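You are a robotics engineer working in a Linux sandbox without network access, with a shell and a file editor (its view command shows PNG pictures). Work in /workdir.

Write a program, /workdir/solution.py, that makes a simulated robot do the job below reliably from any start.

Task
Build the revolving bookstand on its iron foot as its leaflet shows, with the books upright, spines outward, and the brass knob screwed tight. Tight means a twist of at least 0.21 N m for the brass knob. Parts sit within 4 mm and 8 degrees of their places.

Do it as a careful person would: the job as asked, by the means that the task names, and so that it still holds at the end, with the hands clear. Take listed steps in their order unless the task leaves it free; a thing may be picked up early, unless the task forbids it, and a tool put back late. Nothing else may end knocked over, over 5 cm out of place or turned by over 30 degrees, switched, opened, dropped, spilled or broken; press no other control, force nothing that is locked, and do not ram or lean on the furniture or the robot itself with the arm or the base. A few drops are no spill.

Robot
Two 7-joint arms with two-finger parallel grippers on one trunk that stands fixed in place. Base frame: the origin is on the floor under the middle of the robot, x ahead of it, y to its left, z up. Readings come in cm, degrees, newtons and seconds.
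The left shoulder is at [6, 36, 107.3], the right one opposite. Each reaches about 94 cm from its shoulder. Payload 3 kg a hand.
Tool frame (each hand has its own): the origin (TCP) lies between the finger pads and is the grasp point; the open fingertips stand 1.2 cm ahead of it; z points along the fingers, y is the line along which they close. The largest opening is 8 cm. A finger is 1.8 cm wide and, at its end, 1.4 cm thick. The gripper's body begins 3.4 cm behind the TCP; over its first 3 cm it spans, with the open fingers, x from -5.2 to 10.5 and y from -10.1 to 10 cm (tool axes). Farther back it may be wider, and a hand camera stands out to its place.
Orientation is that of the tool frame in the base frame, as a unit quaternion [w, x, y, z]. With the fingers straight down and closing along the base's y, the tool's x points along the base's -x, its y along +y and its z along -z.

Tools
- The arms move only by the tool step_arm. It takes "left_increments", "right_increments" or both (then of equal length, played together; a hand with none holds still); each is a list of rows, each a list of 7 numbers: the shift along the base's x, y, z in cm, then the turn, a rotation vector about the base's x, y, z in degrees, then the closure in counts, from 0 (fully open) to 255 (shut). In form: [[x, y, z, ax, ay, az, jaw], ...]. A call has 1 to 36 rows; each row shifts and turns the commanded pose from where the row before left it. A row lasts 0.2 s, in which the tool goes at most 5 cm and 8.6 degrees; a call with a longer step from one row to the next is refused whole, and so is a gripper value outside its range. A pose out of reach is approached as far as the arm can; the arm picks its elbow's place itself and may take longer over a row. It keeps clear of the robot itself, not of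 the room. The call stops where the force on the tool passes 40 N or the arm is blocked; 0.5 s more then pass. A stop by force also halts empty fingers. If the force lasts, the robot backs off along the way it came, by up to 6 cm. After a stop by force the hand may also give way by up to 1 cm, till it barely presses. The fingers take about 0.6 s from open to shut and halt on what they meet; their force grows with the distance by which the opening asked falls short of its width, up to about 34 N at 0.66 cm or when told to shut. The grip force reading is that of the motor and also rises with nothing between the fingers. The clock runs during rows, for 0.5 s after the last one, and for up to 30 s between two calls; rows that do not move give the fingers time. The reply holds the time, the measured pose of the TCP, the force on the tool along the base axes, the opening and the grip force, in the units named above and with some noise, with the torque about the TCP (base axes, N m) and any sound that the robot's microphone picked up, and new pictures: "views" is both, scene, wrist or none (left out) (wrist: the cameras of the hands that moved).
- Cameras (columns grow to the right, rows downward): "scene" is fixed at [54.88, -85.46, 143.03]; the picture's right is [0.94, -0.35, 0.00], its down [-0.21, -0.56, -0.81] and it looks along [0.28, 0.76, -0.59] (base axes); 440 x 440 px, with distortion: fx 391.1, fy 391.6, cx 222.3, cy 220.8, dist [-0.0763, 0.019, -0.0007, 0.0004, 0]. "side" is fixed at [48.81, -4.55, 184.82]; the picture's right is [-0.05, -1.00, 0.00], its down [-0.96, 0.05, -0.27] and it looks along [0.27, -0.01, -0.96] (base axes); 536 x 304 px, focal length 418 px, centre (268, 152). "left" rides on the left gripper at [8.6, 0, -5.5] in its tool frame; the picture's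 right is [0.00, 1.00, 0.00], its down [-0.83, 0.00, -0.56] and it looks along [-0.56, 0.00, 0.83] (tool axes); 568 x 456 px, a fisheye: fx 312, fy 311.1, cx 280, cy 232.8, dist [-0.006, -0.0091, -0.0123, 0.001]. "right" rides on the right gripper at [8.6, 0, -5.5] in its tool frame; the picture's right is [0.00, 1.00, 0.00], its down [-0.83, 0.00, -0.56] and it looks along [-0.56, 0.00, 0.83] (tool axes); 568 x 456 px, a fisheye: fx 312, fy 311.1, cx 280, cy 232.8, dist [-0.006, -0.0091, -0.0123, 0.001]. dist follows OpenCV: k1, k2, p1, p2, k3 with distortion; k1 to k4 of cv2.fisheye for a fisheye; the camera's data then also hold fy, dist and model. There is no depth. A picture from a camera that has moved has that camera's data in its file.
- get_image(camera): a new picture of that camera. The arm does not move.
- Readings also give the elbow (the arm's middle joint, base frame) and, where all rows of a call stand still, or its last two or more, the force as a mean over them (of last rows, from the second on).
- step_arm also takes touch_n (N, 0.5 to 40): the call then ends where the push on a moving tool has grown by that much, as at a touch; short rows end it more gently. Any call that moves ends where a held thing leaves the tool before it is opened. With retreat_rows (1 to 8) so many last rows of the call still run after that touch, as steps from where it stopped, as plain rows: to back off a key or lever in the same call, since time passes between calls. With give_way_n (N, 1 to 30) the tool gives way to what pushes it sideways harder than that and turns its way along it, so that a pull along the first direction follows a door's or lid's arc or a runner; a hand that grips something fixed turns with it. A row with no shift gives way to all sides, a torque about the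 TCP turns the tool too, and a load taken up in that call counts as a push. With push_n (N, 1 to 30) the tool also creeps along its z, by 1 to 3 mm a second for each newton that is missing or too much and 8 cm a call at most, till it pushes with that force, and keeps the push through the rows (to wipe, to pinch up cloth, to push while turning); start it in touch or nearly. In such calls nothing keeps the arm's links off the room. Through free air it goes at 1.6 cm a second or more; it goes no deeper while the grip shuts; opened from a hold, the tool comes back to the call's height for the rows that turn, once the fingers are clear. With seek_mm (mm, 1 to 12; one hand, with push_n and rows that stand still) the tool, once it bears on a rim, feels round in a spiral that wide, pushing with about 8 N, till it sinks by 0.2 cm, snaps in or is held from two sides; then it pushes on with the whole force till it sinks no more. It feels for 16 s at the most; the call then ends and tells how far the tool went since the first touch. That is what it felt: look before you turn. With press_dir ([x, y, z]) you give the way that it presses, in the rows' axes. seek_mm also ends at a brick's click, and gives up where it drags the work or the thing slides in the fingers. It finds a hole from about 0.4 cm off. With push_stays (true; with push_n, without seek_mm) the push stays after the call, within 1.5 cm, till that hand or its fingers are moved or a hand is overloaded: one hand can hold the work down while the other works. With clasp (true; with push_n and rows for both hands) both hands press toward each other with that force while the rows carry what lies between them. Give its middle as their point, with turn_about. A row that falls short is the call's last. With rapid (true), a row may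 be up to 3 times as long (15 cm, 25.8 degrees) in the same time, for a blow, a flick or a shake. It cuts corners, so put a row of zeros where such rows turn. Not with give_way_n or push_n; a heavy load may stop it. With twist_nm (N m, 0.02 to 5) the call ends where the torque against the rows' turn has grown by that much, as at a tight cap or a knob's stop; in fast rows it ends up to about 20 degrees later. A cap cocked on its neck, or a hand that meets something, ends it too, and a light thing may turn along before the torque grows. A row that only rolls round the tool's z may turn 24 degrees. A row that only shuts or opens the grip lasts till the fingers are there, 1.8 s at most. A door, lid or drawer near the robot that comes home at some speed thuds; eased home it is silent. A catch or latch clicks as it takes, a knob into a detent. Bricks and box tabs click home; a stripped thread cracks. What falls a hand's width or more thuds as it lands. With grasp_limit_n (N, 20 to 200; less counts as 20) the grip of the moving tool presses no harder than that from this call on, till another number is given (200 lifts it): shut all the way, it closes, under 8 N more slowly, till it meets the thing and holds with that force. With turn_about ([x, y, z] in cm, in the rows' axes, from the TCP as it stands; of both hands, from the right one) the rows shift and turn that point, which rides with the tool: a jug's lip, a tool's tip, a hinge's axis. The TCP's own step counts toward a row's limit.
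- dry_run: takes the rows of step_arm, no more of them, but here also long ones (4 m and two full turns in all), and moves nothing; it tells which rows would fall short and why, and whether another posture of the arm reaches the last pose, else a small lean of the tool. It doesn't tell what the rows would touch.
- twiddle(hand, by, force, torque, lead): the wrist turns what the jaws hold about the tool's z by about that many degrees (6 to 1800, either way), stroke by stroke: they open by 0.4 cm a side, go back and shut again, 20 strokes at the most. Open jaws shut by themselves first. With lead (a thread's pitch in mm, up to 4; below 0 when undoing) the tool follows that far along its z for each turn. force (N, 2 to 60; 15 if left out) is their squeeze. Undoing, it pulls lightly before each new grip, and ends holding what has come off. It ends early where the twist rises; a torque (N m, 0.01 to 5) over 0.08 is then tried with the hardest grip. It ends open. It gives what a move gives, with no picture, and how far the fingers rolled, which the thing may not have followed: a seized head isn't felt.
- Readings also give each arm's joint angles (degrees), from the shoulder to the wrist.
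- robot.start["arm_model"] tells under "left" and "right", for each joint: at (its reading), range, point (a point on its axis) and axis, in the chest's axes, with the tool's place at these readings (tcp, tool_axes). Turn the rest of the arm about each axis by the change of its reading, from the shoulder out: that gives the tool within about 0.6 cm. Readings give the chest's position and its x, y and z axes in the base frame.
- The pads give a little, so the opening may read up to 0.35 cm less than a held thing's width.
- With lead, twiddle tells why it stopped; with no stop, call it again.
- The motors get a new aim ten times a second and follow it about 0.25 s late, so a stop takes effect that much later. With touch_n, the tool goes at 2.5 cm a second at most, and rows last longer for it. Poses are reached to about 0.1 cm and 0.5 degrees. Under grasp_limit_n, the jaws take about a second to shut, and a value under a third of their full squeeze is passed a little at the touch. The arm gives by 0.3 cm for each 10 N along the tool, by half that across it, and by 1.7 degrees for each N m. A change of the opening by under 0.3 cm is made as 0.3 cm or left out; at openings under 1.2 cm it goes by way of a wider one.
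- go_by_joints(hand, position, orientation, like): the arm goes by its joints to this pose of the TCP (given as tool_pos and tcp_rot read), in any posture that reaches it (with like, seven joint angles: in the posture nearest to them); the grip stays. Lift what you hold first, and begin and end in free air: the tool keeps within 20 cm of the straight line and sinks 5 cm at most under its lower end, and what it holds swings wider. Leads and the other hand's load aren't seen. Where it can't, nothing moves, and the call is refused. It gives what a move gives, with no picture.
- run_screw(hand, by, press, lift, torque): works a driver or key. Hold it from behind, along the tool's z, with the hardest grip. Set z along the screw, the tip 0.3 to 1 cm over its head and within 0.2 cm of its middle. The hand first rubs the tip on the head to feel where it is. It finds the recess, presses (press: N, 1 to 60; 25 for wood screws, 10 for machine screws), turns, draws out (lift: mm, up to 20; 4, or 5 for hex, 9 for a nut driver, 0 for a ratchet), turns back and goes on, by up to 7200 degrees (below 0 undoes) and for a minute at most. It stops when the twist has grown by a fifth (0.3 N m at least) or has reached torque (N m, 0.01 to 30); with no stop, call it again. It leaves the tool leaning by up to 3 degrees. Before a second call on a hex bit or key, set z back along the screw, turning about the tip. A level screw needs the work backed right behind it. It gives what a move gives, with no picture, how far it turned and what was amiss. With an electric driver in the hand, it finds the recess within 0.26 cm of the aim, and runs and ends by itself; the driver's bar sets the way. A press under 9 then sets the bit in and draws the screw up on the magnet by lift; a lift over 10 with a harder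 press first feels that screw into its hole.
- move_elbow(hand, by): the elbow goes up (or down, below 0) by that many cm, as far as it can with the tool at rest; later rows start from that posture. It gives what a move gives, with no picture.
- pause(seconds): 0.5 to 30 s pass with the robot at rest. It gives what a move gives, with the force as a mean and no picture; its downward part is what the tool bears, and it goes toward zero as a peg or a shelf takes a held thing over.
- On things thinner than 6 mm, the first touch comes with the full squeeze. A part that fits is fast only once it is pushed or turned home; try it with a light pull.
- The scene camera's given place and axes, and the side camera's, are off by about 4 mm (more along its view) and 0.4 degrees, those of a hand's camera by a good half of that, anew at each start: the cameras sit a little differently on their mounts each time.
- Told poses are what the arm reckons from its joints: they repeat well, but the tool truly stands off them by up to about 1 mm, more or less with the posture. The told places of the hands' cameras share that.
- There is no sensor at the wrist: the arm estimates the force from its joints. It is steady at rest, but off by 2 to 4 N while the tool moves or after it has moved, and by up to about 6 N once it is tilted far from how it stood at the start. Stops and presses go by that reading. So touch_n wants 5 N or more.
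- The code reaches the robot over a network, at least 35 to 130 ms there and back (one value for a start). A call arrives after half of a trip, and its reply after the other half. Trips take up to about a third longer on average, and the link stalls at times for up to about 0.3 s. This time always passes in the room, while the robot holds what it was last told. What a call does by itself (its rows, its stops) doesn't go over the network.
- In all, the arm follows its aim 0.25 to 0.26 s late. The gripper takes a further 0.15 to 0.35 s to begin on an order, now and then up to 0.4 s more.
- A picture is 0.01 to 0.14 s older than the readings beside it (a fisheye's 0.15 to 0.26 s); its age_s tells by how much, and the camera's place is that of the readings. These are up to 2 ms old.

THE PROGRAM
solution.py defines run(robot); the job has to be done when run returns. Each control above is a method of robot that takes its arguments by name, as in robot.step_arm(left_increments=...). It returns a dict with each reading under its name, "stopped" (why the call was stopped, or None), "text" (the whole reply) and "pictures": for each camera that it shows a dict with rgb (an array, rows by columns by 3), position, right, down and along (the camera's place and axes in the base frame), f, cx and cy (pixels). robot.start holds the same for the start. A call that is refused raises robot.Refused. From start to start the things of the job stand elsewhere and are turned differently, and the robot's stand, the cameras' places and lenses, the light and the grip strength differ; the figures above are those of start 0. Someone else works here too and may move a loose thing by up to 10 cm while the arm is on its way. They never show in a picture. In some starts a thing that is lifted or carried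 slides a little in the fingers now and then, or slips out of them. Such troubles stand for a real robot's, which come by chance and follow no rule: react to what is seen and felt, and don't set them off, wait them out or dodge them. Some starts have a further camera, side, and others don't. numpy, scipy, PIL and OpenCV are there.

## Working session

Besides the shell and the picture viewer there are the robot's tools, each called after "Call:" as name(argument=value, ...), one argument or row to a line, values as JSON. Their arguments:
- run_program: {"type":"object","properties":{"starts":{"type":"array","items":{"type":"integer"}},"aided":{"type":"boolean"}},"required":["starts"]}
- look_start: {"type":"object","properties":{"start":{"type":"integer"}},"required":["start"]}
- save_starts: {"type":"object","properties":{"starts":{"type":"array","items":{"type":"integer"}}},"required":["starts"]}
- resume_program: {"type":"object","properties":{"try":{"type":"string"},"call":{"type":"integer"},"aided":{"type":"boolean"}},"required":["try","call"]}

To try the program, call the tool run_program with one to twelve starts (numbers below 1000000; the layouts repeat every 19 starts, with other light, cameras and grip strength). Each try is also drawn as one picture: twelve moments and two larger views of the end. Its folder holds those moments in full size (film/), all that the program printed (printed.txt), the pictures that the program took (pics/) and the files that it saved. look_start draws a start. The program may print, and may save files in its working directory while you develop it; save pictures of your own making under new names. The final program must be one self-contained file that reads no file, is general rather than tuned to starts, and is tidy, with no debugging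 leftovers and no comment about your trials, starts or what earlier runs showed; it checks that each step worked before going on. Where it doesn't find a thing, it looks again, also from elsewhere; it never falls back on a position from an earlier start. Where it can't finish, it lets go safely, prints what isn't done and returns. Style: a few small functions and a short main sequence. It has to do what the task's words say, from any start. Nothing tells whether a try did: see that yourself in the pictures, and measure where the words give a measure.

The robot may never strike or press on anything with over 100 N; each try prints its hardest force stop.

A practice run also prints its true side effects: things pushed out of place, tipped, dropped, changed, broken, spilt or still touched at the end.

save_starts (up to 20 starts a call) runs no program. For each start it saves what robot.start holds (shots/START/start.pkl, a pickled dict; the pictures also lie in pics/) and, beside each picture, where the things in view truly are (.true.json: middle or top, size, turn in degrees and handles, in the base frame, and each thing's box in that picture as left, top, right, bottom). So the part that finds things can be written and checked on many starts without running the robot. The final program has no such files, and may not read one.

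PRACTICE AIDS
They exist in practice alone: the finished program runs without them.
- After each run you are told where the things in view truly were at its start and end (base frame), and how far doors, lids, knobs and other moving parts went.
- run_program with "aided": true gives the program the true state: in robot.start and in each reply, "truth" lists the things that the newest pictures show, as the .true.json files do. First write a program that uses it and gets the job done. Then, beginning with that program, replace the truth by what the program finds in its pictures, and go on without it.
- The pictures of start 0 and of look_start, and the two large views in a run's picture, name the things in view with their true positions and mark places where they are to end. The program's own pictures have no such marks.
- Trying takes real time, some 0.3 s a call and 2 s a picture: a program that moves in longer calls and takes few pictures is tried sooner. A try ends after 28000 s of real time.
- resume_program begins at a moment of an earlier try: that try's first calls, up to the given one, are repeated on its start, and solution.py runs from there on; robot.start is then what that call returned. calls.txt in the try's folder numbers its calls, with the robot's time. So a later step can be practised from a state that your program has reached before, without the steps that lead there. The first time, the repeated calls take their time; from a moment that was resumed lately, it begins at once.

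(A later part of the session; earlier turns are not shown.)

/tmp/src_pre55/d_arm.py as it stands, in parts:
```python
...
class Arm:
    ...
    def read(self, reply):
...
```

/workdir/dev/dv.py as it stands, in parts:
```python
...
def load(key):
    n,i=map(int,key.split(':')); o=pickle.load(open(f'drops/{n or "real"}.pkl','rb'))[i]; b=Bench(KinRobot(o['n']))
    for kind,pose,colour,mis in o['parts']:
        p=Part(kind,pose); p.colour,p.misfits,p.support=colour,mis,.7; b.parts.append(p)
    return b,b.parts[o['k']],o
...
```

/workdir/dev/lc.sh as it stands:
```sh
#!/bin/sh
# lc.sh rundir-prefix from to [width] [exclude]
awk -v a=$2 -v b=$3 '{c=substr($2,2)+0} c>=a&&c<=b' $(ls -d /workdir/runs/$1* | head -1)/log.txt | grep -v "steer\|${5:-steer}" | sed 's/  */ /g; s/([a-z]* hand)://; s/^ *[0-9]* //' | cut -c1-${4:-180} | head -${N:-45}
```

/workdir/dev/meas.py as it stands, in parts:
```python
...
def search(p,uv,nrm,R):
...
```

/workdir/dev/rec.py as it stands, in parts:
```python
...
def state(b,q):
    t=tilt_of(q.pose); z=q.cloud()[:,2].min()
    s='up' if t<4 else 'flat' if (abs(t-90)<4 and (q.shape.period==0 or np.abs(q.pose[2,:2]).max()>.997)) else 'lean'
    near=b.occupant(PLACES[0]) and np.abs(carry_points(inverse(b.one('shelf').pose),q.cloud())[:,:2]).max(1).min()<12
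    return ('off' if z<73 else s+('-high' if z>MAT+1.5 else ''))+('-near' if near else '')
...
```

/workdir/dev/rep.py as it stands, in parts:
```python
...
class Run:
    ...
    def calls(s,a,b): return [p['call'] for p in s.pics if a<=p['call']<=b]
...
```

```bash
cd /workdir && N=70 sh dev/lc.sh 055_start94 295 392 170 "look_at_load\|TOUCH"; cat dev/pv.py | head -30
```

```text
c295 -> sight shelf [69.03 -2.12 76.83 y57.1 t0.1] s0.78/174 T[-0.07 -0.13 -0.09] | rel [-0.03 -0.02 1.45 y180.0 t0.5]
c301 -> height_over 0.13
c304 -> check divider [73.38 -3.63 77.24 y-32.9 t0.1] s0.84/25 T[-0.02 -0.13 -0.03]
c304 follow left divider PLACE cost -12.5 [73.53 29.45 75.09 y90.1 t0.0] -> [64.68 -0.60 77.23 y-32.9 t0.1]
c304 pick w0.8 s0.8 g[0. 0. 9.4]
c309 -> confirm divider [73.46 29.45 75.09 y89.8 t0.0] s0.86/29 T[-0.04 -0.05 0.02]
c311 -> pick True o0.72 [73.36 29.39 84.50 y89.6 t0.3]
c315 insert 
c316 -> sight shelf [69.12 -2.08 76.83 y57.0 t0.1] s0.78/174 T[ 0.02 -0.08 -0.09] | rel [1.46 0.02 1.83 y-179.5 t0.7]
c318 -> sight shelf [69.12 -2.08 76.83 y57.0 t0.1] s0.78/174 T[ 0.02 -0.08 -0.09] | rel [0.07 -0.09 1.40 y-179.9 t0.4]
c324 -> height_over 0.37
c326 -> height_over 0.34
c328 -> sight shelf [69.13 -2.04 76.83 y56.7 t0.1] s0.78/174 T[ 0.02 -0.05 -0.09] | rel [0.04 -0.00 1.28 y-179.4 t0.1]
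c331 -> height_over 0.35
c333 -> height_over 0.35
c335 -> sight shelf [69.18 -2.03 76.83 y56.9 t0.1] s0.78/174 T[ 0.07 -0.03 -0.09] | rel [0.01 -0.04 1.53 y179.5 t0.3]
c341 -> height_over 0.59
c343 -> height_over 0.59
c345 -> sight shelf [69.18 -2.13 76.83 y58.0 t0.1] s0.78/174 T[ 0.07 -0.03 -0.09] | rel [-0.08 -0.24 1.42 y178.9 t0.3]
c348 -> height_over 0.59
c350 -> height_over 0.58
c352 -> sight shelf [69.17 -2.15 76.83 y58.9 t0.1] s0.78/174 T[ 0.06 -0.05 -0.19] | rel [0.06 -0.20 1.51 y179.2 t0.8]
c358 -> height_over 0.92
c360 -> sight shelf [69.32 -2.15 76.84 y59.6 t0.1] s0.78/174 T[-0.09 0.05 -0.29] | rel [-0.14 -0.17 1.29 y179.3 t1.2]
c366 -> height_over 0.95
c368 -> sight shelf [69.22 -2.18 76.84 y60.7 t0.1] s0.78/174 T[ 0.02 -0.09 -0.19] | rel [-0.06 -0.22 1.45 y178.8 t0.6]
c374 -> height_over 0.83
c376 -> sight shelf [69.26 -2.21 76.84 y61.4 t0.1] s0.78/174 T[-0.04 -0.01 -0.18] | rel [-0.14 -0.08 1.47 y179.6 t0.2]
c382 -> height_over 0.93
c384 -> sight shelf [69.23 -2.16 76.84 y61.9 t0.0] s0.78/174 T[ 0.02 -0.07 -0.09] | rel [-0.03 -0.18 1.48 y179.5 t0.1]
c390 -> height_over 0.25
"""pv.py run call... : crops of the program's pictures by log call number"""
import pickle,cv2,numpy as np,glob,sys
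d=glob.glob(f'/workdir/keep/{sys.argv[1]}*')[0]; S=pickle.load(open(d+'/state.pkl','rb'))
files=[f for f in sorted(glob.glob(d+'/pics/*.png'),key=lambda f:int(f.split('/')[-1].split('_')[0])) if '/000_' not in f]
calls=[p['call'] for p in S['pics']]; ims=[]
for c in map(int,sys.argv[2:]):
    i=int(np.argmin(np.abs(np.array(calls)-c))); im=cv2.imread(files[i])[60:400,110:450].copy(); cv2.putText(im,str(calls[i]),(5,20),0,.6,(0,0,255),2); ims.append(im)
    print([(k,p) for k,s,J,p in S['joints'] if c<k<c+3])
ims+=[0*ims[0]]*(-len(ims)%3)
cv2.imwrite('/workdir/v/a.png',np.vstack([np.hstack(ims[i:i+3]) for i in range(0,len(ims),3)]))
```

```bash
cd /workdir/dev && python3 pv.py 055_start95 242 248 255 259 262 224 && cp ../v/a.png ../v/b.png && python3 pv.py 055_start94 318 324 341 358 382 390
```

```text
[(243, [64.35, 1.82, 88.06]), (244, [64.34, 1.82, 88.06])]
[(249, [64.32, 1.8, 88.19])]
[(256, [64.48, 1.8, 87.1])]
[(260, [64.55, 1.8, 87.94]), (261, [64.56, 1.86, 87.1])]
[(263, [64.53, 1.79, 87.09])]
[(225, [72.51, -2.03, 86.79]), (226, [72.52, -2.03, 90.22])]
[(319, [64.85, -0.71, 88.43]), (320, [64.85, -0.71, 88.42])]
[(325, [64.84, -0.66, 87.58])]
[(342, [65.04, -0.59, 87.84])]
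[(359, [65.38, -0.92, 88.14])]
[(383, [64.94, -0.95, 88.34])]
[(391, [64.79, -1.16, 87.0]), (392, [64.73, -1.19, 90.55])]
```

View /workdir/v/b.png

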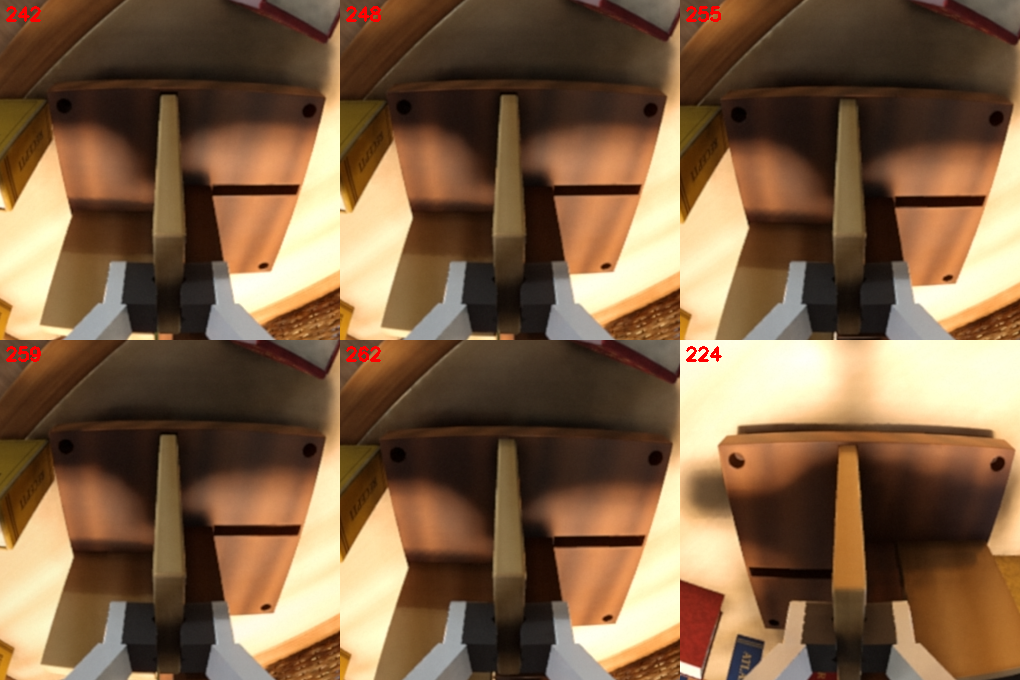

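View /workdir/v/a.png

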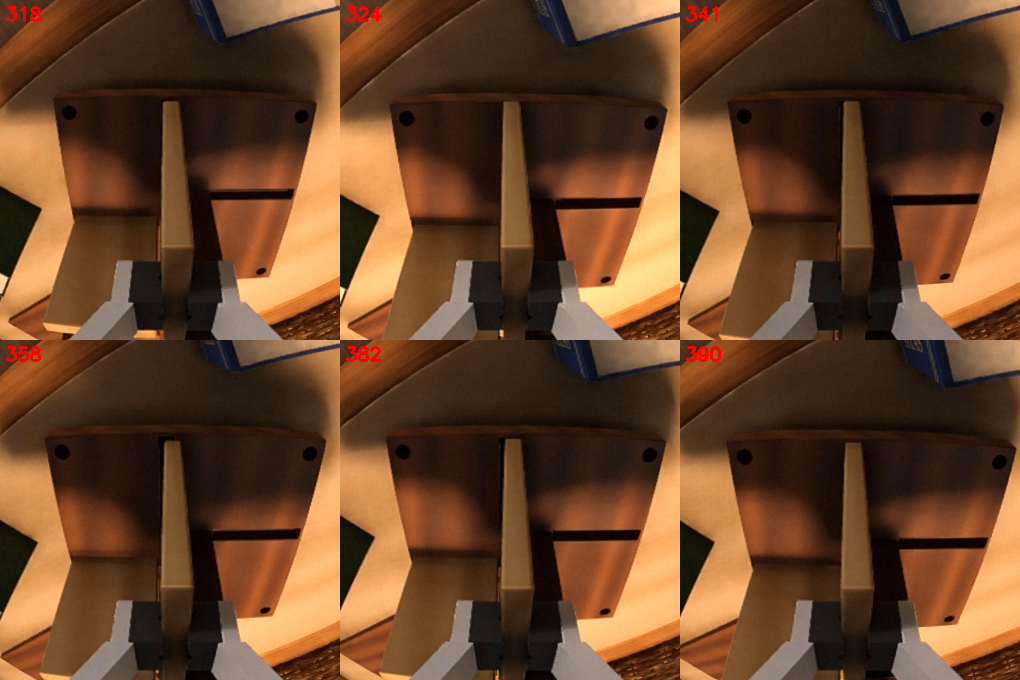

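```bash
cd /workdir/dev && cat > tq.py <<'E'
"""tq.py run from to kind : truth by call"""
import pickle,glob,sys,numpy as np
d=glob.glob(f'/workdir/keep/{sys.argv[1]}*')[0]; S=pickle.load(open(d+'/state.pkl','rb'))
a,b=int(sys.argv[2]),int(sys.argv[3]); J={k:p for k,s,j,p in S['joints']}; last=None
for c,T in S['truths']:
    if a<=c<=b:
        p=J.get(c) or J.get(c-1)
        row=[]
        for kind in sys.argv[4:]:
            q=[x for x in T if kind in x['name']]
            if q:
                x=min(q,key=lambda x:np.linalg.norm(np.subtract(x['centre'][:2],(p or [68,0])[:2]))); row.append((x['centre'],x.get('size'),x.get('yaw')))
        if row!=last: print(c,p,*row)
        last=row
E
python3 tq.py 055_start95 240 290 shelf divider; python3 - <<'E'
import pickle
S=pickle.load(open('/workdir/keep/055_start95/state.pkl','rb')); print(S['truths'][50][1][0])
E
```

```text
240 [63.22, 2.69, 88.55] ([68.3, 0.0, 83.6], [15.0, 15.0, 13.4], -39.0) ([63.2, 2.8, 83.5], [5.6, 0.8, 9.5], 142.0)
241 [64.29, 1.86, 88.09] ([68.3, 0.0, 83.6], [15.0, 15.0, 13.4], -39.0) ([64.3, 1.9, 83.1], [5.6, 0.8, 9.5], 141.0)
243 [64.35, 1.82, 88.06] ([68.3, 0.0, 83.6], [15.0, 15.0, 13.4], -39.0) ([64.3, 1.9, 83.0], [5.6, 0.8, 9.5], 141.0)
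247 [64.32, 1.82, 88.03] ([68.4, 0.0, 83.6], [15.0, 15.0, 13.4], -39.0) ([64.3, 1.9, 83.0], [5.6, 0.8, 9.5], 141.0)
249 [64.32, 1.8, 88.19] ([68.4, 0.0, 83.6], [15.0, 15.0, 13.4], -39.0) ([64.3, 1.9, 83.2], [5.6, 0.8, 9.5], 141.0)
251 [64.36, 1.78, 87.86] ([68.4, 0.0, 83.6], [15.0, 15.0, 13.4], -39.0) ([64.3, 1.9, 82.8], [5.6, 0.8, 9.5], 141.0)
252 [64.45, 1.71, 87.86] ([68.4, 0.0, 83.6], [15.0, 15.0, 13.4], -39.0) ([64.3, 1.8, 82.8], [5.6, 0.8, 9.5], 141.0)
253 [64.49, 1.79, 87.86] ([68.4, 0.0, 83.6], [15.0, 15.0, 13.4], -39.0) ([64.4, 1.9, 82.8], [5.6, 0.8, 9.5], 141.0)
254 [64.48, 1.8, 87.1] ([68.4, 0.0, 83.6], [15.0, 15.0, 13.4], -39.0) ([64.4, 1.9, 82.1], [5.6, 0.8, 9.5], 141.0)
258 [64.43, 1.78, 88.2] ([68.4, 0.0, 83.6], [15.0, 15.0, 13.4], -39.0) ([64.3, 1.9, 83.2], [5.6, 0.8, 9.5], 141.0)
260 [64.55, 1.8, 87.94] ([68.4, 0.0, 83.6], [15.0, 15.0, 13.4], -39.0) ([64.4, 1.9, 82.9], [5.6, 0.8, 9.5], 141.0)
261 [64.56, 1.86, 87.1] ([68.5, 0.0, 83.6], [15.0, 15.0, 13.4], -39.0) ([64.4, 1.9, 82.1], [5.6, 0.8, 9.5], 141.0)
265 [64.54, 1.78, 88.19] ([68.5, 0.0, 83.6], [15.0, 15.0, 13.4], -39.0) ([64.4, 1.9, 83.1], [5.6, 0.8, 9.5], 141.0)
267 [64.59, 1.81, 87.92] ([68.5, 0.0, 83.6], [15.0, 15.0, 13.4], -39.0) ([64.4, 1.9, 82.9], [5.6, 0.8, 9.5], 141.0)
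268 [64.55, 1.79, 87.11] ([68.5, 0.0, 83.6], [15.0, 15.0, 13.4], -39.0) ([64.4, 1.9, 82.1], [5.6, 0.8, 9.5], 141.0)
272 [64.59, 1.83, 87.94] ([68.5, 0.0, 83.6], [15.0, 15.0, 13.4], -39.0) ([64.4, 1.9, 82.9], [5.6, 0.8, 9.5], 141.0)
274 [64.58, 1.72, 87.96] ([68.5, -0.1, 83.6], [15.0, 15.0, 13.4], -39.0) ([64.4, 1.9, 82.9], [5.6, 0.8, 9.5], 141.0)
275 [64.57, 1.79, 87.12] ([68.5, 0.0, 83.6], [15.0, 15.0, 13.4], -39.0) ([64.4, 1.9, 82.1], [5.6, 0.8, 9.5], 141.0)
279 [64.53, 1.74, 88.22] ([68.5, 0.0, 83.6], [15.0, 15.0, 13.4], -39.0) ([64.4, 1.9, 83.2], [5.6, 0.8, 9.5], 141.0)
281 [64.53, 1.72, 87.85] ([68.5, 0.0, 83.6], [15.0, 15.0, 13.4], -38.0) ([64.4, 1.9, 82.8], [5.6, 0.8, 9.5], 142.0)
282 [64.54, 1.71, 87.11] ([68.5, 0.0, 83.6], [15.0, 15.0, 13.4], -38.0) ([64.4, 1.9, 82.1], [5.6, 0.8, 9.5], 142.0)
286 [64.51, 1.73, 88.19] ([68.5, 0.0, 83.6], [15.0, 15.0, 13.4], -38.0) ([64.4, 1.9, 83.2], [5.6, 0.8, 9.5], 142.0)
288 [64.56, 1.71, 88.2] ([68.5, -0.1, 83.6], [15.0, 15.0, 13.4], -38.0) ([64.4, 1.9, 83.2], [5.6, 0.8, 9.5], 142.0)
289 [64.54, 1.7, 87.86] ([68.5, 0.0, 83.6], [15.0, 15.0, 13.4], -38.0) ([64.4, 1.8, 82.8], [5.6, 0.8, 9.5], 142.0)
{'name': 'iron foot', 'centre': [74.1, -4.2, 77.4], 'size': [12.4, 12.4, 5.1], 'yaw': -142.0, 'tilt': 0, 'foot_top_z': [74.9, 80.0]}
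```

```bash
cd /workdir/dev && cat > slides.py <<'E'
"""slides of loads in the fingers, from the truth in aided runs"""
import pickle,glob,sys,numpy as np
np.set_printoptions(precision=2,suppress=True)
H=dict(divider=9.5,post=9.4,book=7.6,shelf=13.4,foot=5.1)
for d in sorted(glob.glob('/workdir/keep/05*')):
    try: S=pickle.load(open(d+'/state.pkl','rb'))
    except Exception: continue
    if not S['truths']: continue
    T=S['truths']; calls=np.array([c for c,_ in T]); n=0; ref=None; out=[]
    for s in S['snaps']:
        for side,a in s['arms'].items():
            if a['load'] is None: continue
            kind=s['parts'][a['load']][0]
            if kind not in H: continue
            mid=(a['pose']@a['hold']@[0,0,H[kind]/2,1])[:3]
            i=np.searchsorted(calls,s['call'],'right')-1
            if s['tag']=='pick': n+=1; ref=(a['hold']@[0,0,H[kind]/2,1])[:3]; told=np.zeros(3)
            if calls[i]<s['call']-1 or s['tag']!='look_at_load': continue
            q=[x for x in T[i][1] if kind in x['name']]
            if not q: continue
            x=min(q,key=lambda x:np.linalg.norm(x['centre']-mid))
            if np.linalg.norm(x['centre']-mid)>2.5: continue
            rel=(np.linalg.inv(a['pose'])@[*x['centre'],1])[:3]-ref
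            if np.abs(rel-told).max()>0.22:
                told=rel; est=(a['hold']@[0,0,H[kind]/2,1])[:3]-ref
                out.append('   c%d %s true %s tilt %s est %s tilt %.1f s%.2f'%(s['call'],kind,rel,x['tilt'],est,np.degrees(np.arccos(min(1,(a['pose']@a['hold'])[2,2]))),s['parts'][a['load']][3]))
    print(d.split('/')[-1],n,'carries'); print('\n'.join(out[:7])) if out else 0
E
python3 slides.py | head -90
```

```text
050_start77 26 carries
   c462 book true [0.63 0.01 0.01] tilt 0 est [-0.04  0.04  0.72] tilt 1.6 s0.43
   c477 book true [-0.62 -0.05  0.  ] tilt 0 est [-0.77 -0.02 -0.01] tilt 7.7 s0.45
   c486 book true [-0.3  -0.02  0.12] tilt 11 est [-0.69  0.04  0.06] tilt 0.5 s0.58
   c503 book true [0.64 0.02 0.69] tilt 22 est [0.1  0.13 0.6 ] tilt 3.9 s0.29
050_start78 25 carries
   c66 book true [ 0.22  0.05 -0.05] tilt 1 est [-0.04 -0.01  0.04] tilt 1.0 s0.67
   c246 divider true [-0.26 -0.09  0.  ] tilt 0 est [-0.1   0.02  0.  ] tilt 0.2 s0.83
   c595 book true [ 0.25  0.   -0.21] tilt 1 est [-0.1  -0.    0.03] tilt 2.2 s0.73
050_start79 22 carries
   c323 book true [ 0.23 -0.02 -0.06] tilt 0 est [-0.01  0.02  0.  ] tilt 0.2 s0.69
050_start80 13 carries
   c151 divider true [ 0.04 -0.    0.68] tilt 0 est [0.19 0.04 0.  ] tilt 1.2 s0.64
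   c159 divider true [0.31 0.03 0.7 ] tilt 1 est [0.45 0.04 0.6 ] tilt 0.3 s0.46
   c295 divider true [ 0.04 -0.08  0.44] tilt 2 est [ 0.27  0.01 -0.5 ] tilt 0.7 s0.60
   c324 divider true [ 0.28 -0.02  0.38] tilt 1 est [ 0.49  0.06 -0.51] tilt 0.8 s0.53
   c395 divider true [ 0.53 -0.11  0.35] tilt 1 est [ 0.85 -0.01 -0.67] tilt 1.5 s0.51
051_start78 25 carries
   c96 shelf true [0.22 0.01 0.25] tilt 4 est [0.35 0.1  0.14] tilt 3.7 s0.40
   c239 divider true [ 0.07 -0.03  0.74] tilt 0 est [0.28 0.03 0.3 ] tilt 1.0 s0.59
   c586 book true [0.1  0.02 0.3 ] tilt 1 est [0.17 0.06 0.2 ] tilt 0.4 s0.76
   c626 book true [ 0.39  0.03 -0.29] tilt 0 est [ 0.32  0.03 -0.34] tilt 0.1 s0.40
051_start80 23 carries
051_start81 16 carries
051_start82 9 carries
   c96 divider true [-0.06  0.05  0.65] tilt 1 est [-0.1   0.07  0.72] tilt 0.8 s0.63
   c236 divider true [ 0.29 -0.03 -0.12] tilt 0 est [ 0.04 -0.06 -0.03] tilt 1.1 s0.78
051_start83 27 carries
   c114 divider true [0.   0.12 0.39] tilt 1 est [ 0.05  0.06 -0.  ] tilt 0.3 s0.74
051_start84 22 carries
   c74 shelf true [0.08 0.05 0.56] tilt 0 est [0.04 0.05 0.61] tilt 0.5 s0.36
   c425 book true [-0.5   0.02  1.74] tilt 1 est [-0.37  0.    1.1 ] tilt 4.6 s0.19
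   c488 book true [-0.15  0.03  1.3 ] tilt 0 est [-0.21 -0.    1.07] tilt 2.7 s0.26
   c518 book true [-0.54 -0.    1.34] tilt 0 est [-0.24 -0.02  0.95] tilt 0.5 s0.34Traceback (most recent call last):
  File "/workdir/dev/slides.py", line 23, in <module>
    rel=(np.linalg.inv(a['pose'])@[*x['centre'],1])[:3]-ref
        ~~~~~~~~~~~~~~~~~~~~~~~~~~~~~~~~~~~~~~~~~~~~~~~^~~~
TypeError: unsupported operand type(s) for -: 'float' and 'NoneType'
```

```bash
cd /workdir/dev && sed -i "s/if calls\[i\]<s\['call'\]-1 or/if ref is None or calls[i]<s['call']-1 or/; s#keep/05\*#keep/'+sys.argv[1]+'*#" slides.py && python3 slides.py '05[45]' | head -70; cat ../src/c_vision.py | sed -n 1,215p
```

```text
054_start85 24 carries
   c326 post true [-0.24 -0.07 -0.09] tilt 1 est [-0.15  0.04 -0.  ] tilt 0.4 s0.67
054_start86 18 carries
   c348 divider true [ 0.19  0.24 -0.01] tilt 0 est [ 0.31  0.1  -0.01] tilt 0.9 s0.68
   c395 post true [-0.07 -0.02  0.33] tilt 1 est [0.2  0.04 0.  ] tilt 0.1 s0.55
054_start87 23 carries
054_start88 23 carries
054_start89 25 carries
   c71 foot true [-0.68 -0.07  1.9 ] tilt 0 est [-0.06 -0.01 -0.  ] tilt 0.2 s0.17
   c189 book true [-0.04 -0.05 -0.24] tilt 1 est [ 0.01  0.08 -0.01] tilt 0.5 s0.73
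   c267 divider true [0.02 0.03 0.33] tilt 0 est [ 0.1   0.05 -0.  ] tilt 0.4 s0.75
   c329 divider true [-0.01 -0.04  0.35] tilt 1 est [0.11 0.02 0.  ] tilt 0.9 s0.72
   c371 divider true [ 0.23 -0.04  0.33] tilt 0 est [0.24 0.   0.3 ] tilt 0.2 s0.87
   c645 book true [ 0.1  -0.06 -0.26] tilt 0 est [ 0.04  0.01 -0.03] tilt 0.9 s0.75
054_start90 25 carries
055_start90 24 carries
   c194 book true [ 0.29 -0.1  -0.03] tilt 1 est [ 0.02  0.02 -0.03] tilt 0.8 s0.61
   c213 divider true [0.23 0.05 0.02] tilt 1 est [0.18 0.08 0.  ] tilt 0.4 s0.84
   c418 book true [ 0.24 -0.05 -0.04] tilt 0 est [-0.03  0.01  0.02] tilt 0.6 s0.60
055_start91 28 carries
   c123 book true [-0.57 -0.3   1.42] tilt 5 est [-0.41  0.    1.2 ] tilt 5.6 s0.20
   c738 book true [ 0.52 -0.07 -0.4 ] tilt 90 est [ 0.12  0.01 -0.  ] tilt 89.6 s0.29
055_start92 24 carries
   c353 book true [ 0.34 -0.13  0.02] tilt 0 est [-0.01 -0.01 -0.01] tilt 0.3 s0.70
055_start93 25 carries
055_start94 33 carries
   c160 book true [ 0.35 -0.12  1.64] tilt 1 est [-0.18 -0.01  0.45] tilt 4.0 s0.19
   c492 divider true [ 0.23  0.01 -0.15] tilt 179 est [0.08 0.09 0.04] tilt 0.7 s0.76
   c703 book true [ 0.34  0.01 -0.05] tilt 0 est [ 0.01  0.05 -0.04] tilt 0.9 s0.68
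055_start95 24 carries
   c240 divider true [0.18 0.03 0.38] tilt 0 est [ 0.2  -0.02  0.  ] tilt 0.5 s0.72


# ---------------------------------------------------------------- seeing

def hidden(eye, points, pose, boxes, margin=-0.04):
    """Which points the boxes, given in the frame of pose, hide from the eye."""
    back = inverse(pose)
    start = carry_points(back, eye[None])
    rays = (carry_points(back, points) - start + 1e-9)[:, None]
    low, high = ((boxes[:, 0] + side * (boxes[:, 1] + margin) - start) / rays for side in (-1, 1))
    enter, leave = np.minimum(low, high).max(-1), np.maximum(low, high).min(-1)
    return ((enter < leave) & (enter < 1) & (enter > 0)).any(1)


class View:
    """A picture of a hand's fisheye camera."""

    def __init__(self, picture, arm):
        self.arm, self.hand, self.fingers = arm, arm.pose, hand_boxes(arm.opening)
        self.rgb = np.asarray(picture["rgb"])
        self.focus, self.centre = np.array([picture["f"], picture["fy"]]), np.array([picture["cx"], picture["cy"]])
        self.angles = np.linspace(0, 1.25, 200)
        self.radii = self.angles * np.polyval([*picture["dist"][::-1], 1], self.angles ** 2)
        left, _, right = np.linalg.svd(np.array([picture["right"], picture["down"], picture["along"]]).T)
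        self.told = shift(*picture["position"])
        self.told[:3, :3] = left @ right
        self.smooth = cv2.GaussianBlur(self.rgb.astype(np.float32), (0, 0), 0.7)
        self.slopes = [cv2.Scharr(self.smooth, -1, *order, scale=1 / 32) for order in ((1, 0), (0, 1))]
        self.faint = 2 + 0.025 * cv2.GaussianBlur(self.smooth.max(2), (0, 0), 3)
        self.explained = np.zeros(self.faint.shape, np.uint8)

    @property
    def camera(self):
        return self.told @ self.arm.mount

    @property
    def eye(self):
        return self.camera[:3, 3]

    def project(self, points):
        local = (points - self.eye) @ self.camera[:3, :3]
        radius = np.interp(np.arctan2(length(local[:, :2]), local[:, 2]), self.angles, self.radii)
        return self.centre + self.focus * unit(local[:, :2]) * radius[:, None]

    def rays(self, pixels):
        flat = (pixels - self.centre) / self.focus
        angle = np.interp(length(flat), self.radii, self.angles)
        return np.c_[unit(flat) * np.sin(angle)[:, None], np.cos(angle)] @ self.camera[:3, :3].T

    def shows(self, points, parts=()):
        """Which points are in the picture, near enough, and behind neither the hand nor the parts."""
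        pixels, eye = self.project(points), self.eye
        shown = ((pixels > 4) & (pixels < np.array(self.rgb.shape[1::-1]) - 5)).all(1)
        shown &= (length((pixels - self.centre) / self.focus) < 1.02) & (length(points - eye) < 55)
        shown[shown] = ~hidden(eye, points[shown], self.hand, self.fingers, 0.08)
        for part in parts:
            if shown.any() and length(np.cross(unit(points[shown] - eye), part.middle() - eye)).min() < part.shape.radius + 2:
                shown[shown] = ~hidden(eye, points[shown], part.pose, part.shape.cores)
        return shown

    def explain(self, parts, width=3):
        """Mark the edges of these parts, so that they don't count for any other."""
        self.explained[:] = 0
        for index, _, points, tangents, weights in visible_edges(parts, [self], ()):
            ends = [self.project(carry_points(parts[index].pose, points + side * weights[:, None] * tangents))
                    for side in (-0.6, 0.6)]
            cv2.polylines(self.explained, np.int32(np.round(np.stack(ends, 1))), False, 1, width)

    def unexplained(self, pixels):
        return self.explained[tuple(np.round(pixels).astype(int).T[::-1])] == 0

    def edge_pixels(self):
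        """The pixels on edges, but for the hand's, and the picture's slope at each."""
        slope_x, slope_y = (np.int16(16 * slope / self.faint[..., None]) for slope in self.slopes)
        rows, columns = np.nonzero(cv2.Canny(slope_x, slope_y, 6, 12, L2gradient=True))
        pixels, slopes = np.c_[columns, rows], np.stack([slope_x[rows, columns], slope_y[rows, columns]], -1) / 16
        keep = self.shows(self.eye + 25 * self.rays(pixels))
        return pixels[keep], slopes[np.arange(len(rows)), length(slopes).argmax(1)][keep]

    def white(self):
        """The colour of the pale mat in this light."""
        spots = np.insert(GRID[40:140:5, 80:340:5], 2, MAT, axis=2).reshape(-1, 3)
        colours = self.colours(spots[self.shows(spots)])
        colours = colours[(colours.max(1) < 250) & (colours.max(1) > 60)]
        if len(colours) < 20:
            return np.ones(3)
        colours /= colours.mean(1, keepdims=True)
        return np.median(colours[colours[:, 2] >= np.median(colours[:, 2])], 0)

    def colours(self, points):
        return self.sample(self.smooth, self.project(points)[:, None])[:, 0] if len(points) else np.zeros((0, 3))

    @staticmethod
    def sample(image, pixels):
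        return cv2.remap(image, pixels.astype(np.float32), None, cv2.INTER_CUBIC, borderMode=cv2.BORDER_REPLICATE)

    def find_edges(self, points, tangents, reach):
        """Seek each edge within reach pixels: normals, offsets along them, pixel sizes, clearness from 0 to 1."""
        normals = unit(np.cross(points - self.eye, tangents))
        pixels = self.project(points)
        along = unit(self.project(points + 0.01 * tangents) - pixels)
        across = along[:, ::-1] * [1, -1]
        size = 0.01 / dot(self.project(points + 0.01 * normals) - pixels, across)
        steps = np.arange(-reach - 1, reach + 2)
        line = pixels[:, None] + steps[:, None] * across[:, None]
        slopes = np.stack([sum(self.sample(slope, line + k * along[:, None]) for k in (-1.5, 0, 1.5)) / 3
                           for slope in self.slopes], -1)
        strength, skew = (length(dot(slopes, way[:, None, None])) for way in (across, along))
        clear = np.clip((strength - skew) / self.sample(self.faint, pixels[:, None]), 0, None)[:, 1:-1] ** 2
        before, here, after = strength[:, :-2], strength[:, 1:-1], strength[:, 2:]
        clear = clear / (1 + clear) * (here > before) * (here >= after)
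        offsets = steps[1:-1] + (before - after) / np.minimum(2 * (before + after - 2 * here), -1e-6)
        best = np.arange(len(points)), np.argmax(clear / (1 + (offsets / (0.7 * reach)) ** 2), 1)
        return normals, np.where(clear[best] > 0, offsets[best], 0) * size, np.abs(size), clear[best]


# How far a part may have shifted and turned, along and about x, y and z.
RESTING = (1, 1, 0.003, 0.02, 0.02, 10)
LOOSE = (1, 1, 1, 10, 10, 10)
SEATED = (0.3, 0.3, 0.003, 0.02, 0.02, 0.3)
LEANING = (0.01, 0.01, 0.003, 0.2, 0.2, 0.1)
MOUNT_PLAY = (0.1, 0.1, 0.2, 0.15, 0.15, 0.15)


def stiffness_of(play, pose, frame):
    """What holds a pose where it is, if it has that play along the frame's axes and about its origin."""
    change = np.eye(6)
    if frame is not None:
        change[:3, 3:] = np.radians(np.cross(np.eye(3), frame[:3, 3] - pose[:3, 3]).T)
        change = linalg.block_diag(frame[:3, :3].T, frame[:3, :3].T) @ change
    return change.T / np.square(play) @ change


def balanced(found, total):
    """The share of the edges that was found, as a geometric mean over their directions: a part isn't
    borne out by one long line that happens to run along it."""
    share, prior = np.trace(found) / (np.trace(total) + 2), 0.03 * np.trace(total) + 0.5
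    return np.cbrt(np.linalg.det(found + prior * share * np.eye(3)) / np.linalg.det(total + prior * np.eye(3)))


def fit(parts, views, scene=(), play=RESTING, frame=None, reaches=(5, 4, 3, 2, 2), calibrate=False):
    """Move the parts till their edges lie on those in the views, and rate how many of them do.

    With calibrate the cameras' mounts are fitted too."""
    arms = list({view.arm.side: view.arm for view in views}.values()) if calibrate else []
    starts = [part.pose for part in parts] + [np.eye(4)] * len(arms)
    stiffness = linalg.block_diag(*[stiffness_of(play, part.pose, frame) for part in parts],
                                  *[stiffness_of(MOUNT_PLAY, arm.mount, None) for arm in arms])
    for step, reach in enumerate(reaches):
        if step in (0, len(reaches) - 2):
            seen = visible_edges(parts, views, scene)
        now = [part.pose for part in parts] + [arm.mount for arm in arms]
        matrix, pull = stiffness.copy(), stiffness @ np.concatenate(list(map(step_between, now, starts)))
        found, total = np.zeros((2, len(parts), 3, 3))
        for index, view, points, tangents, weights in seen:
            pose = parts[index].pose
            points = carry_points(pose, points)
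            normals, offsets, size, clear = view.find_edges(points, tangents @ pose[:3, :3].T, reach)
            slopes, slots = np.c_[normals, np.radians(np.cross(points - pose[:3, 3], normals))], 6 * index + np.arange(6)
            if calibrate:
                told = view.told[:3, :3]
                slopes = np.c_[slopes, -normals @ told, -np.radians(np.cross(points - view.eye, normals)) @ told]
                slots = np.r_[slots, 6 * (len(parts) + arms.index(view.arm)) + np.arange(6)]
            trust = weights * clear / (0.5 * size) ** 2 / (1 + (offsets / (0.3 * reach * size)) ** 2)
            matrix[np.ix_(slots, slots)] += slopes.T * trust @ slopes
            pull[slots] += slopes.T * trust @ offsets
            found[index] += tangents.T * weights * clear * np.exp(-(offsets / (size + 0.04)) ** 2) @ tangents
            total[index] += tangents.T * weights @ tangents
        steps = np.linalg.solve(matrix, pull).reshape(-1, 6)
        for index, part in enumerate(parts):
            if not part.shape.period:
                steps[index, 3:] -= part.pose[:3, 2] * (part.pose[:3, 2] @ steps[index, 3:])
            part.pose = nudged(part.pose, steps[index])
            part.support, part.seen = balanced(found[index], total[index]), np.trace(total[index])
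        for arm, change in zip(arms, steps[len(parts):]):
            arm.mount = nudged(arm.mount, change)


def refit(part, guesses, views, scene, play=RESTING, frame=None, bias=0.03):
    """Fit the part from each of the guessed poses; a later guess wins only if it is better by the bias."""
    trials = [part.twin(pose) for pose in guesses]
    for trial in trials:
        fit([trial], views, [other for other in scene if other is not part], play, frame)
    best = max(trials, key=lambda trial: trial.support + bias * (trial is trials[0]))
    part.pose, part.support, part.seen = best.pose, best.support, best.seen


def visible_edges(parts, views, scene):
    """For each part and view, the edges to be seen, in the part's own frame."""
    seen = []
    for (index, part), view in itertools.product(enumerate(parts), views):
        points, tangents, weights = part.shape.outline(part.pose, view.eye)
        shown = view.shows(points, dict.fromkeys([*parts, *scene]))
        shown[shown] = view.unexplained(view.project(points[shown]))
        if shown.any():
            back = inverse(part.pose)
            seen.append((index, view, carry_points(back, points[shown]), tangents[shown] @ back[:3, :3].T, weights[shown]))
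    return seen


CORNER, CELL, CELLS = np.array([50.0, -60.0]), 0.25, (200, 420)
GRID = CORNER + CELL * np.stack(np.indices(CELLS), -1)


def cells_of(points):
    index = np.round((points[..., :2] - CORNER) / CELL).astype(int)
    return tuple(np.clip(index[..., k], 0, CELLS[k] - 1) for k in (0, 1))


class Sweep:
    """Where, on each level over the bench, the views agree on an edge: one map for each level
    direction, and a last one for upright edges."""
```

```bash
cd /workdir/dev && cat > dr.py <<'E'
import glob,re,collections
C=collections.Counter(); D=collections.Counter()
for d in sorted(glob.glob('/workdir/runs/05[0145]*')):
    L=open(d+'/log.txt').read()
    if 'slipped' not in L: continue
    for l in L.split('\n'):
        m=re.search(r'follow \w+ (?:\w+ )?(\w+) (PLACE|ASIDE)',l)
        if m: kind=m[1]
        m=re.search(r' pick w([\d.]+).* g\[(.*)\]',l)
        if m: key=(kind,m[1],' '.join(m[2].split()))
        elif re.search(r'\d +pick',l): key=(kind,)
        if '-> pick True' in l: C[key]+=1
        if 'TROUBLE' in l and 'slipped' in l: D[key]+=1
for k in sorted(C): print(k,C[k],D[k])
E
python3 dr.py; sed -n 1,167p ../src/b_shapes.py; cat rep.py
```

```text
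('book',) 68 2
('book', '3.0', '-1.7 0. 6.5') 3 0
('book', '3.0', '0. 0. 6.4') 3 0
('book', '3.0', '1.7 0. 6.5') 1 0
('book', '3.0', '2.45 0. 7.') 48 4
('book', '5.5', '0. 0. 3.8') 2 0
('book', '5.5', '0. 0. 6.5') 4 0
('divider',) 52 6
('divider', '0.8', '0. 0. 9.4') 17 1
('divider', '5.6', '0. 0. 8.6') 1 0
('foot',) 8 0
('foot', '1.2', '0. 0. 3.7') 5 1
('knob',) 3 0
('knob', '3.0', '0. 0. 1.1') 1 0
('knob', '3.0', '0. 0. 1.35') 5 0
('post',) 24 3
('post', '1.2', '0. 0. 9.') 16 1
('shelf',) 8 0
('shelf', '1.8', '0. 0. 11.55') 4 0
('top',) 3 0
('top', '4.0', '0. 0. 2.4') 3 0


# ---------------------------------------------------------------- shapes

TABLE, MAT, BASKET, TABLE_BACK = 74.05, 74.9, 84.0, 95.3
ROUND = np.array([(np.cos(a), np.sin(a)) for a in np.radians(np.arange(0, 360, 15))])
SPIRAL = np.array([np.sqrt(index) * ROUND[9 * index % 24] for index in range(14)])
SQUARE = np.array([(1, 1), (-1, 1), (-1, -1), (1, -1)], float)


def patch(xs, ys, zs):
    return np.stack(np.meshgrid(xs, ys, zs), -1).reshape(-1, 3).astype(float)


def box_points(middle, half, spacing):
    """Points all over the faces of a box."""
    grid = patch(*(np.linspace(-h, h, int(2 * h / spacing) + 2) for h in half))
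    return middle + grid[(np.abs(grid) >= half).any(1)]


def inside(points, boxes, margin=0.0):
    x, y, z = np.moveaxis(points, -1, 0)
    return np.any([(abs(x - middle[0]) < half[0] + margin) & (abs(y - middle[1]) < half[1] + margin)
                   & (abs(z - middle[2]) < half[2] + margin) for middle, half in boxes], 0)


class Shape:
    """A part's edges, points on its surface, and boxes inside it that hide what lies behind.

    A body is an outline, scaled by a profile of (size, height) from bottom to top. A line is a further
    edge, with the normals of the faces beside it. The part looks the same after each turn by period."""

    def __init__(self, period, bodies, lines=(), only_lines=False):
        self.period, self.edges, self.cloud, self.cores = period, [], [], []
        for outline, profile in bodies:
            self.add_body(outline, np.array([(0, profile[0][1]), *profile, (0, profile[-1][1])], float))
        if only_lines:
            self.edges.clear()
        for line in lines:
            self.add_edge(*np.array(line, float), True)
        self.points, self.tangents, self.one_face, self.other_face, self.sharp, self.weights = (
            np.array(column) for column in zip(*self.edges))
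        self.cloud, self.cores = np.vstack(self.cloud), np.array(self.cores)
        self.height, self.radius = self.cloud[:, 2].max(), length(self.cloud - self.cloud.mean(0)).max()
        self.sparse = self.cloud[np.unique(np.round(self.cloud / 0.6), axis=0, return_index=True)[1]]
        self.inner = np.vstack([middle + patch(*(np.linspace(-h, h, int(4 * h) + 4)[1:-1] for h in half))
                                for middle, half in self.cores])
        self.flips = np.array([np.eye(4), turn(z=180), *(shift(z=self.height) @ [turn(x=180), turn(y=180)])])

    def add_edge(self, start, end, one_face, other_face, sharp=False):
        span = length(end - start)
        count = int(np.ceil(span / 0.6))
        for share in (np.arange(count) + 0.5) / max(count, 1):
            self.edges.append((start + share * (end - start), unit(end - start), one_face, other_face,
                               sharp or one_face @ other_face < 0.6, span / count))

    def add_body(self, outline, profile):
        mesh = np.array([np.c_[size * outline, np.full(len(outline), z)] for size, z in profile])
        ahead = np.roll(mesh, -1, 1)
        faces = unit(np.cross(ahead[1:] - mesh[:-1], mesh[1:] - ahead[:-1]))
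        for i, k in np.ndindex(faces.shape[:2]):
            if i:
                self.add_edge(mesh[i, k], ahead[i, k], faces[i - 1, k], faces[i, k])
            if profile[i + 1, 1] > profile[i, 1]:
                self.add_edge(mesh[i, k], mesh[i + 1, k], faces[i, k - 1], faces[i, k])
            quad = np.array([[mesh[i, k], ahead[i, k]], [mesh[i + 1, k], ahead[i + 1, k]]])
            across, along = (int(length(np.diff(quad, axis=axis)).max() / 0.22) + 2 for axis in (1, 0))
            self.cloud.append(np.linspace(*np.linspace(quad[:, 0], quad[:, 1], across, axis=1), along).reshape(-1, 3))
        inner = outline.max(0) * (1 if len(outline) == 4 else 0.68)
        for (size, low), (next_size, high) in zip(profile, profile[1:]):
            if high > low + 0.3:
                self.cores.append([(0, 0, (low + high) / 2), (*inner * min(size, next_size), (high - low) / 2)])

    def outline(self, pose, eye):
        """Points, tangents and lengths of the edges that face the eye."""
        sight = carry_points(inverse(pose), eye[None]) - self.points
        one, other = dot(self.one_face, sight) > 0, dot(self.other_face, sight) > 0
        shown = np.where(self.sharp, one | other, one != other)
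        return carry_points(pose, self.points[shown]), self.tangents[shown] @ pose[:3, :3].T, self.weights[shown]

    def resting(self, pose, floor=MAT):
        return shift(z=floor - pose[2, 3] - (self.cloud @ pose[2, :3]).min()) @ pose


def rim(outline, height):
    """The lines round a hole."""
    corners = np.c_[outline, np.full(len(outline), height)]
    return [(start, end, UP, UP) for start, end in zip(corners, np.roll(corners, -1, 0))]


def slab(width, thickness, height, *lines):
    return Shape(180, [(SQUARE * [width / 2, thickness / 2], [(1, 0), (1, height)])], *lines)


QUARTERS, RACK = spins(90), (-6.45, -2.15, 2.15, 6.45)
SOCKETS = [line for quarter in QUARTERS for outline in (SQUARE * [2.85, 0.44] + [4.5, 1.1], ROUND * 0.41 + 6.6)
           for line in rim(outline @ quarter[:2, :2].T, 1.38)]
SHAPES = {
    "table": Shape(180, [(SQUARE, [(1, -1), (1, 0)])], rim(SQUARE * [21, 48.5], 0)),
    "mat": slab(32.8, 81.9, MAT - TABLE),
    "divider rack": slab(16.9, 7.6, 1.25, [line for x in RACK for line in rim(SQUARE * [0.48, 2.9] + [x, 0], 1.25)]),
    "post rack": slab(16.9, 4, 1.33, [line for x in RACK for line in rim(ROUND * 0.46 + [x, 0], 1.33)]),
    "shelf": Shape(90, [(SQUARE, [(7.48, 0), (7.48, 1.38), (1.48, 1.38), (1.48, 10), (0.88, 10), (0.88, 11.75), (0.74, 12)]),
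                        (ROUND, [(0.38, 12), (0.38, 13.35)])], SOCKETS),
    "top": Shape(90, [(SQUARE, [(7.48, 0), (7.48, 0.78), (1.98, 0.78), (1.98, 2.16)])], rim(SQUARE * 0.95, 2.16)),
    "foot": Shape(0, [(ROUND, [(6.18, 0), (6.18, 0.5), (4.53, 1.75), (4.53, 2), (0.58, 2), (0.58, 4.85), (0.4, 5.08)])]),
    "stand": slab(16.8, 16.8, 10.8),
    "mouth": slab(7.8, 5.6, 1),
    "clearing": slab(20, 20, 1),
    "book": slab(5.45, 2.95, 7.6),
    "divider": slab(5.55, 0.78, 9.46),
    "post": Shape(0, [(ROUND, [(0.3, 0), (0.39, 0.1), (0.39, 0.9), (0.64, 0.9), (0.64, 1.8), (0.51, 2.1), (0.62, 4.6),
                               (0.52, 8.15), (0.64, 8.45), (0.64, 9.4)])]),
    "knob": Shape(0, [(ROUND, [(1.49, 0), (1.49, 1.4), (0.65, 1.69), (0.58, 2.16), (0.85, 2.74), (0.71, 3.1), (0.16, 3.56)])]),
}


def hand_boxes(opening):
    """The hand as boxes (middle, half size) in its tool frame."""
    boxes = [[(0, 0, -7), (2.1, 10.3, 3.6)], [(-3.7, 0, -6.7), (1.6, 2, 2.1)], [(8.95, 0, -6.9), (1.75, 1.3, 1.95)],
             [(0, 0, -12.2), (3.2, 8.9, 3.6)], [(0, 0, -15), (4.6, 4.6, 4.7)]]
    for side in (1, -1):
        for out, z, half in ((0.75, 0.2, (0.9, 0.75, 1.02)), (1.4, -1.4, (1, 0.8, 0.6)), (1.75, -2.7, (1.1, 0.95, 0.7))):
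            boxes.append([(0, side * (opening / 2 + out), z), half])
    return np.array(boxes)


class Part:
    def __init__(self, kind, pose):
        self.kind, self.shape, self.pose, self.colour = kind, SHAPES[kind], pose, None
        self.support, self.seen, self.misfits = 0.0, 0.0, np.zeros((4, 4))

    def __str__(self):
        return f"{self.colour} {self.kind}" if self.colour else self.kind

    def twin(self, pose=None):
        twin = Part(self.kind, self.pose if pose is None else pose)
        twin.shape = self.shape
        return twin

    def middle(self):
        return self.pose[:3, 3] + self.pose[:3, 2] * self.shape.height / 2

    def cloud(self):
        return carry_points(self.pose, self.shape.cloud)

    def overlaps(self, other):
        """Whether the two would be inside each other."""
        small, large = sorted((self, other), key=lambda part: len(part.shape.inner))
        points = carry_points(inverse(large.pose) @ small.pose, small.shape.inner)
        return inside(points, large.shape.cores, 0.4 * (small.kind == large.kind == "post")).mean() > 0.25

    def is_at(self, pose, distance, angle):
        """Whether the part has this pose, or one that looks the same."""
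        if length(self.middle() - pose[:3, 3] - pose[:3, 2] * self.shape.height / 2) > distance:
            return False
        turns = inverse(pose) @ self.pose @ symmetries(self.kind)
        return ((tilt_of(turns) < angle) & (np.abs(yaw_of(turns)) < (angle if self.shape.period else 180))).any()


@functools.cache
def symmetries(kind):
    """The changes of a part's pose that make no difference."""
    shape = SHAPES[kind]
    if kind in ("book", "divider"):
        return shape.flips[:1 if kind == "book" else 4]
    return spins(shape.period or 15)
"""replay helpers: R=Run('023'); R.view(call); R.bench(call)"""
from off import *
class Run:
    def __init__(s,name):
        s.dir=(sorted(glob.glob(f'/workdir/keep/{name}*'))+sorted(glob.glob(f'/workdir/runs/{name}*')))[0]; d=pickle.load(open(s.dir+'/state.pkl','rb')); s.snaps,s.pics,s.truths=d['snaps'],d['pics'],d.get('truths')
    def snap(s,call): return [x for x in s.snaps if x['call']<=call][-1]
    def bench(s,call):
        x=s.snap(call); B=Bench(FakeRobot)
        for k,p,c,sup,m in x['parts']:
            q=Part(k,p); q.colour,q.support,q.misfits=c,sup,m.copy(); B.parts.append(q)
            if c: q.shape=BOUND_BOOK
        for a in B.arms:
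            d=x['arms'][a.side]; a.mount,a.pose,a.aim,a.opening,a.hold=d['mount'],d['pose'],d['pose'],d['opening'],d['hold']; a.load=None if d['load'] is None else B.parts[d['load']]
        return B
    def view(s,call,B):
        p=next(p for p in s.pics if p['call']==call); a=next(a for a in B.arms if a.side==p['side']); a.pose,a.opening=p['hand']
        F=sorted((f for f in glob.glob(s.dir+'/pics/*.png') if '/000_' not in f and 'scene' not in f),key=lambda f:int(os.path.basename(f).split('_')[0]))
        f=F[len(F)-len(s.pics)+[q['call'] for q in s.pics].index(call)]; assert p['side'] in f
        return View(loadpic(f),a)
    def offset(s): return 0
    def calls(s,a,b): return [p['call'] for p in s.pics if a<=p['call']<=b]
def tile(ims,cols):
    ims=[i for i in ims if i is not None]; h=max(i.shape[0] for i in ims); w=max(i.shape[1] for i in ims)
    ims=[np.pad(i,((0,h-i.shape[0]),(0,w-i.shape[1]),(0,0))) for i in ims]+[np.zeros((h,w,3),np.uint8)]*(-len(ims)%cols)
    return np.vstack([np.hstack(ims[i:i+cols]) for i in range(0,len(ims),cols)])
if __name__=='__main__':
    R=Run(sys.argv[1]); ims=[]; kinds=sys.argv[2].split(',')
    for c in map(int,sys.argv[3:]):
        B=R.bench(c); v=R.view(c,B); parts=[q for q in B.parts if q.kind in kinds or ('load' in kinds and q is v.arm.load) or ('all' in kinds and q.kind not in('table','mat'))]
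        im=overlay(v,parts,B.parts,568,whole=True) if 'zoom' not in kinds else overlay(v,parts,B.parts,500)
        if im is not None: cv2.putText(im,str(c),(5,20),0,.7,(0,255,255),2); ims.append(im)
    cv2.imwrite('/workdir/v/a.png',tile(ims,2 if len(ims)<5 else 3))
```

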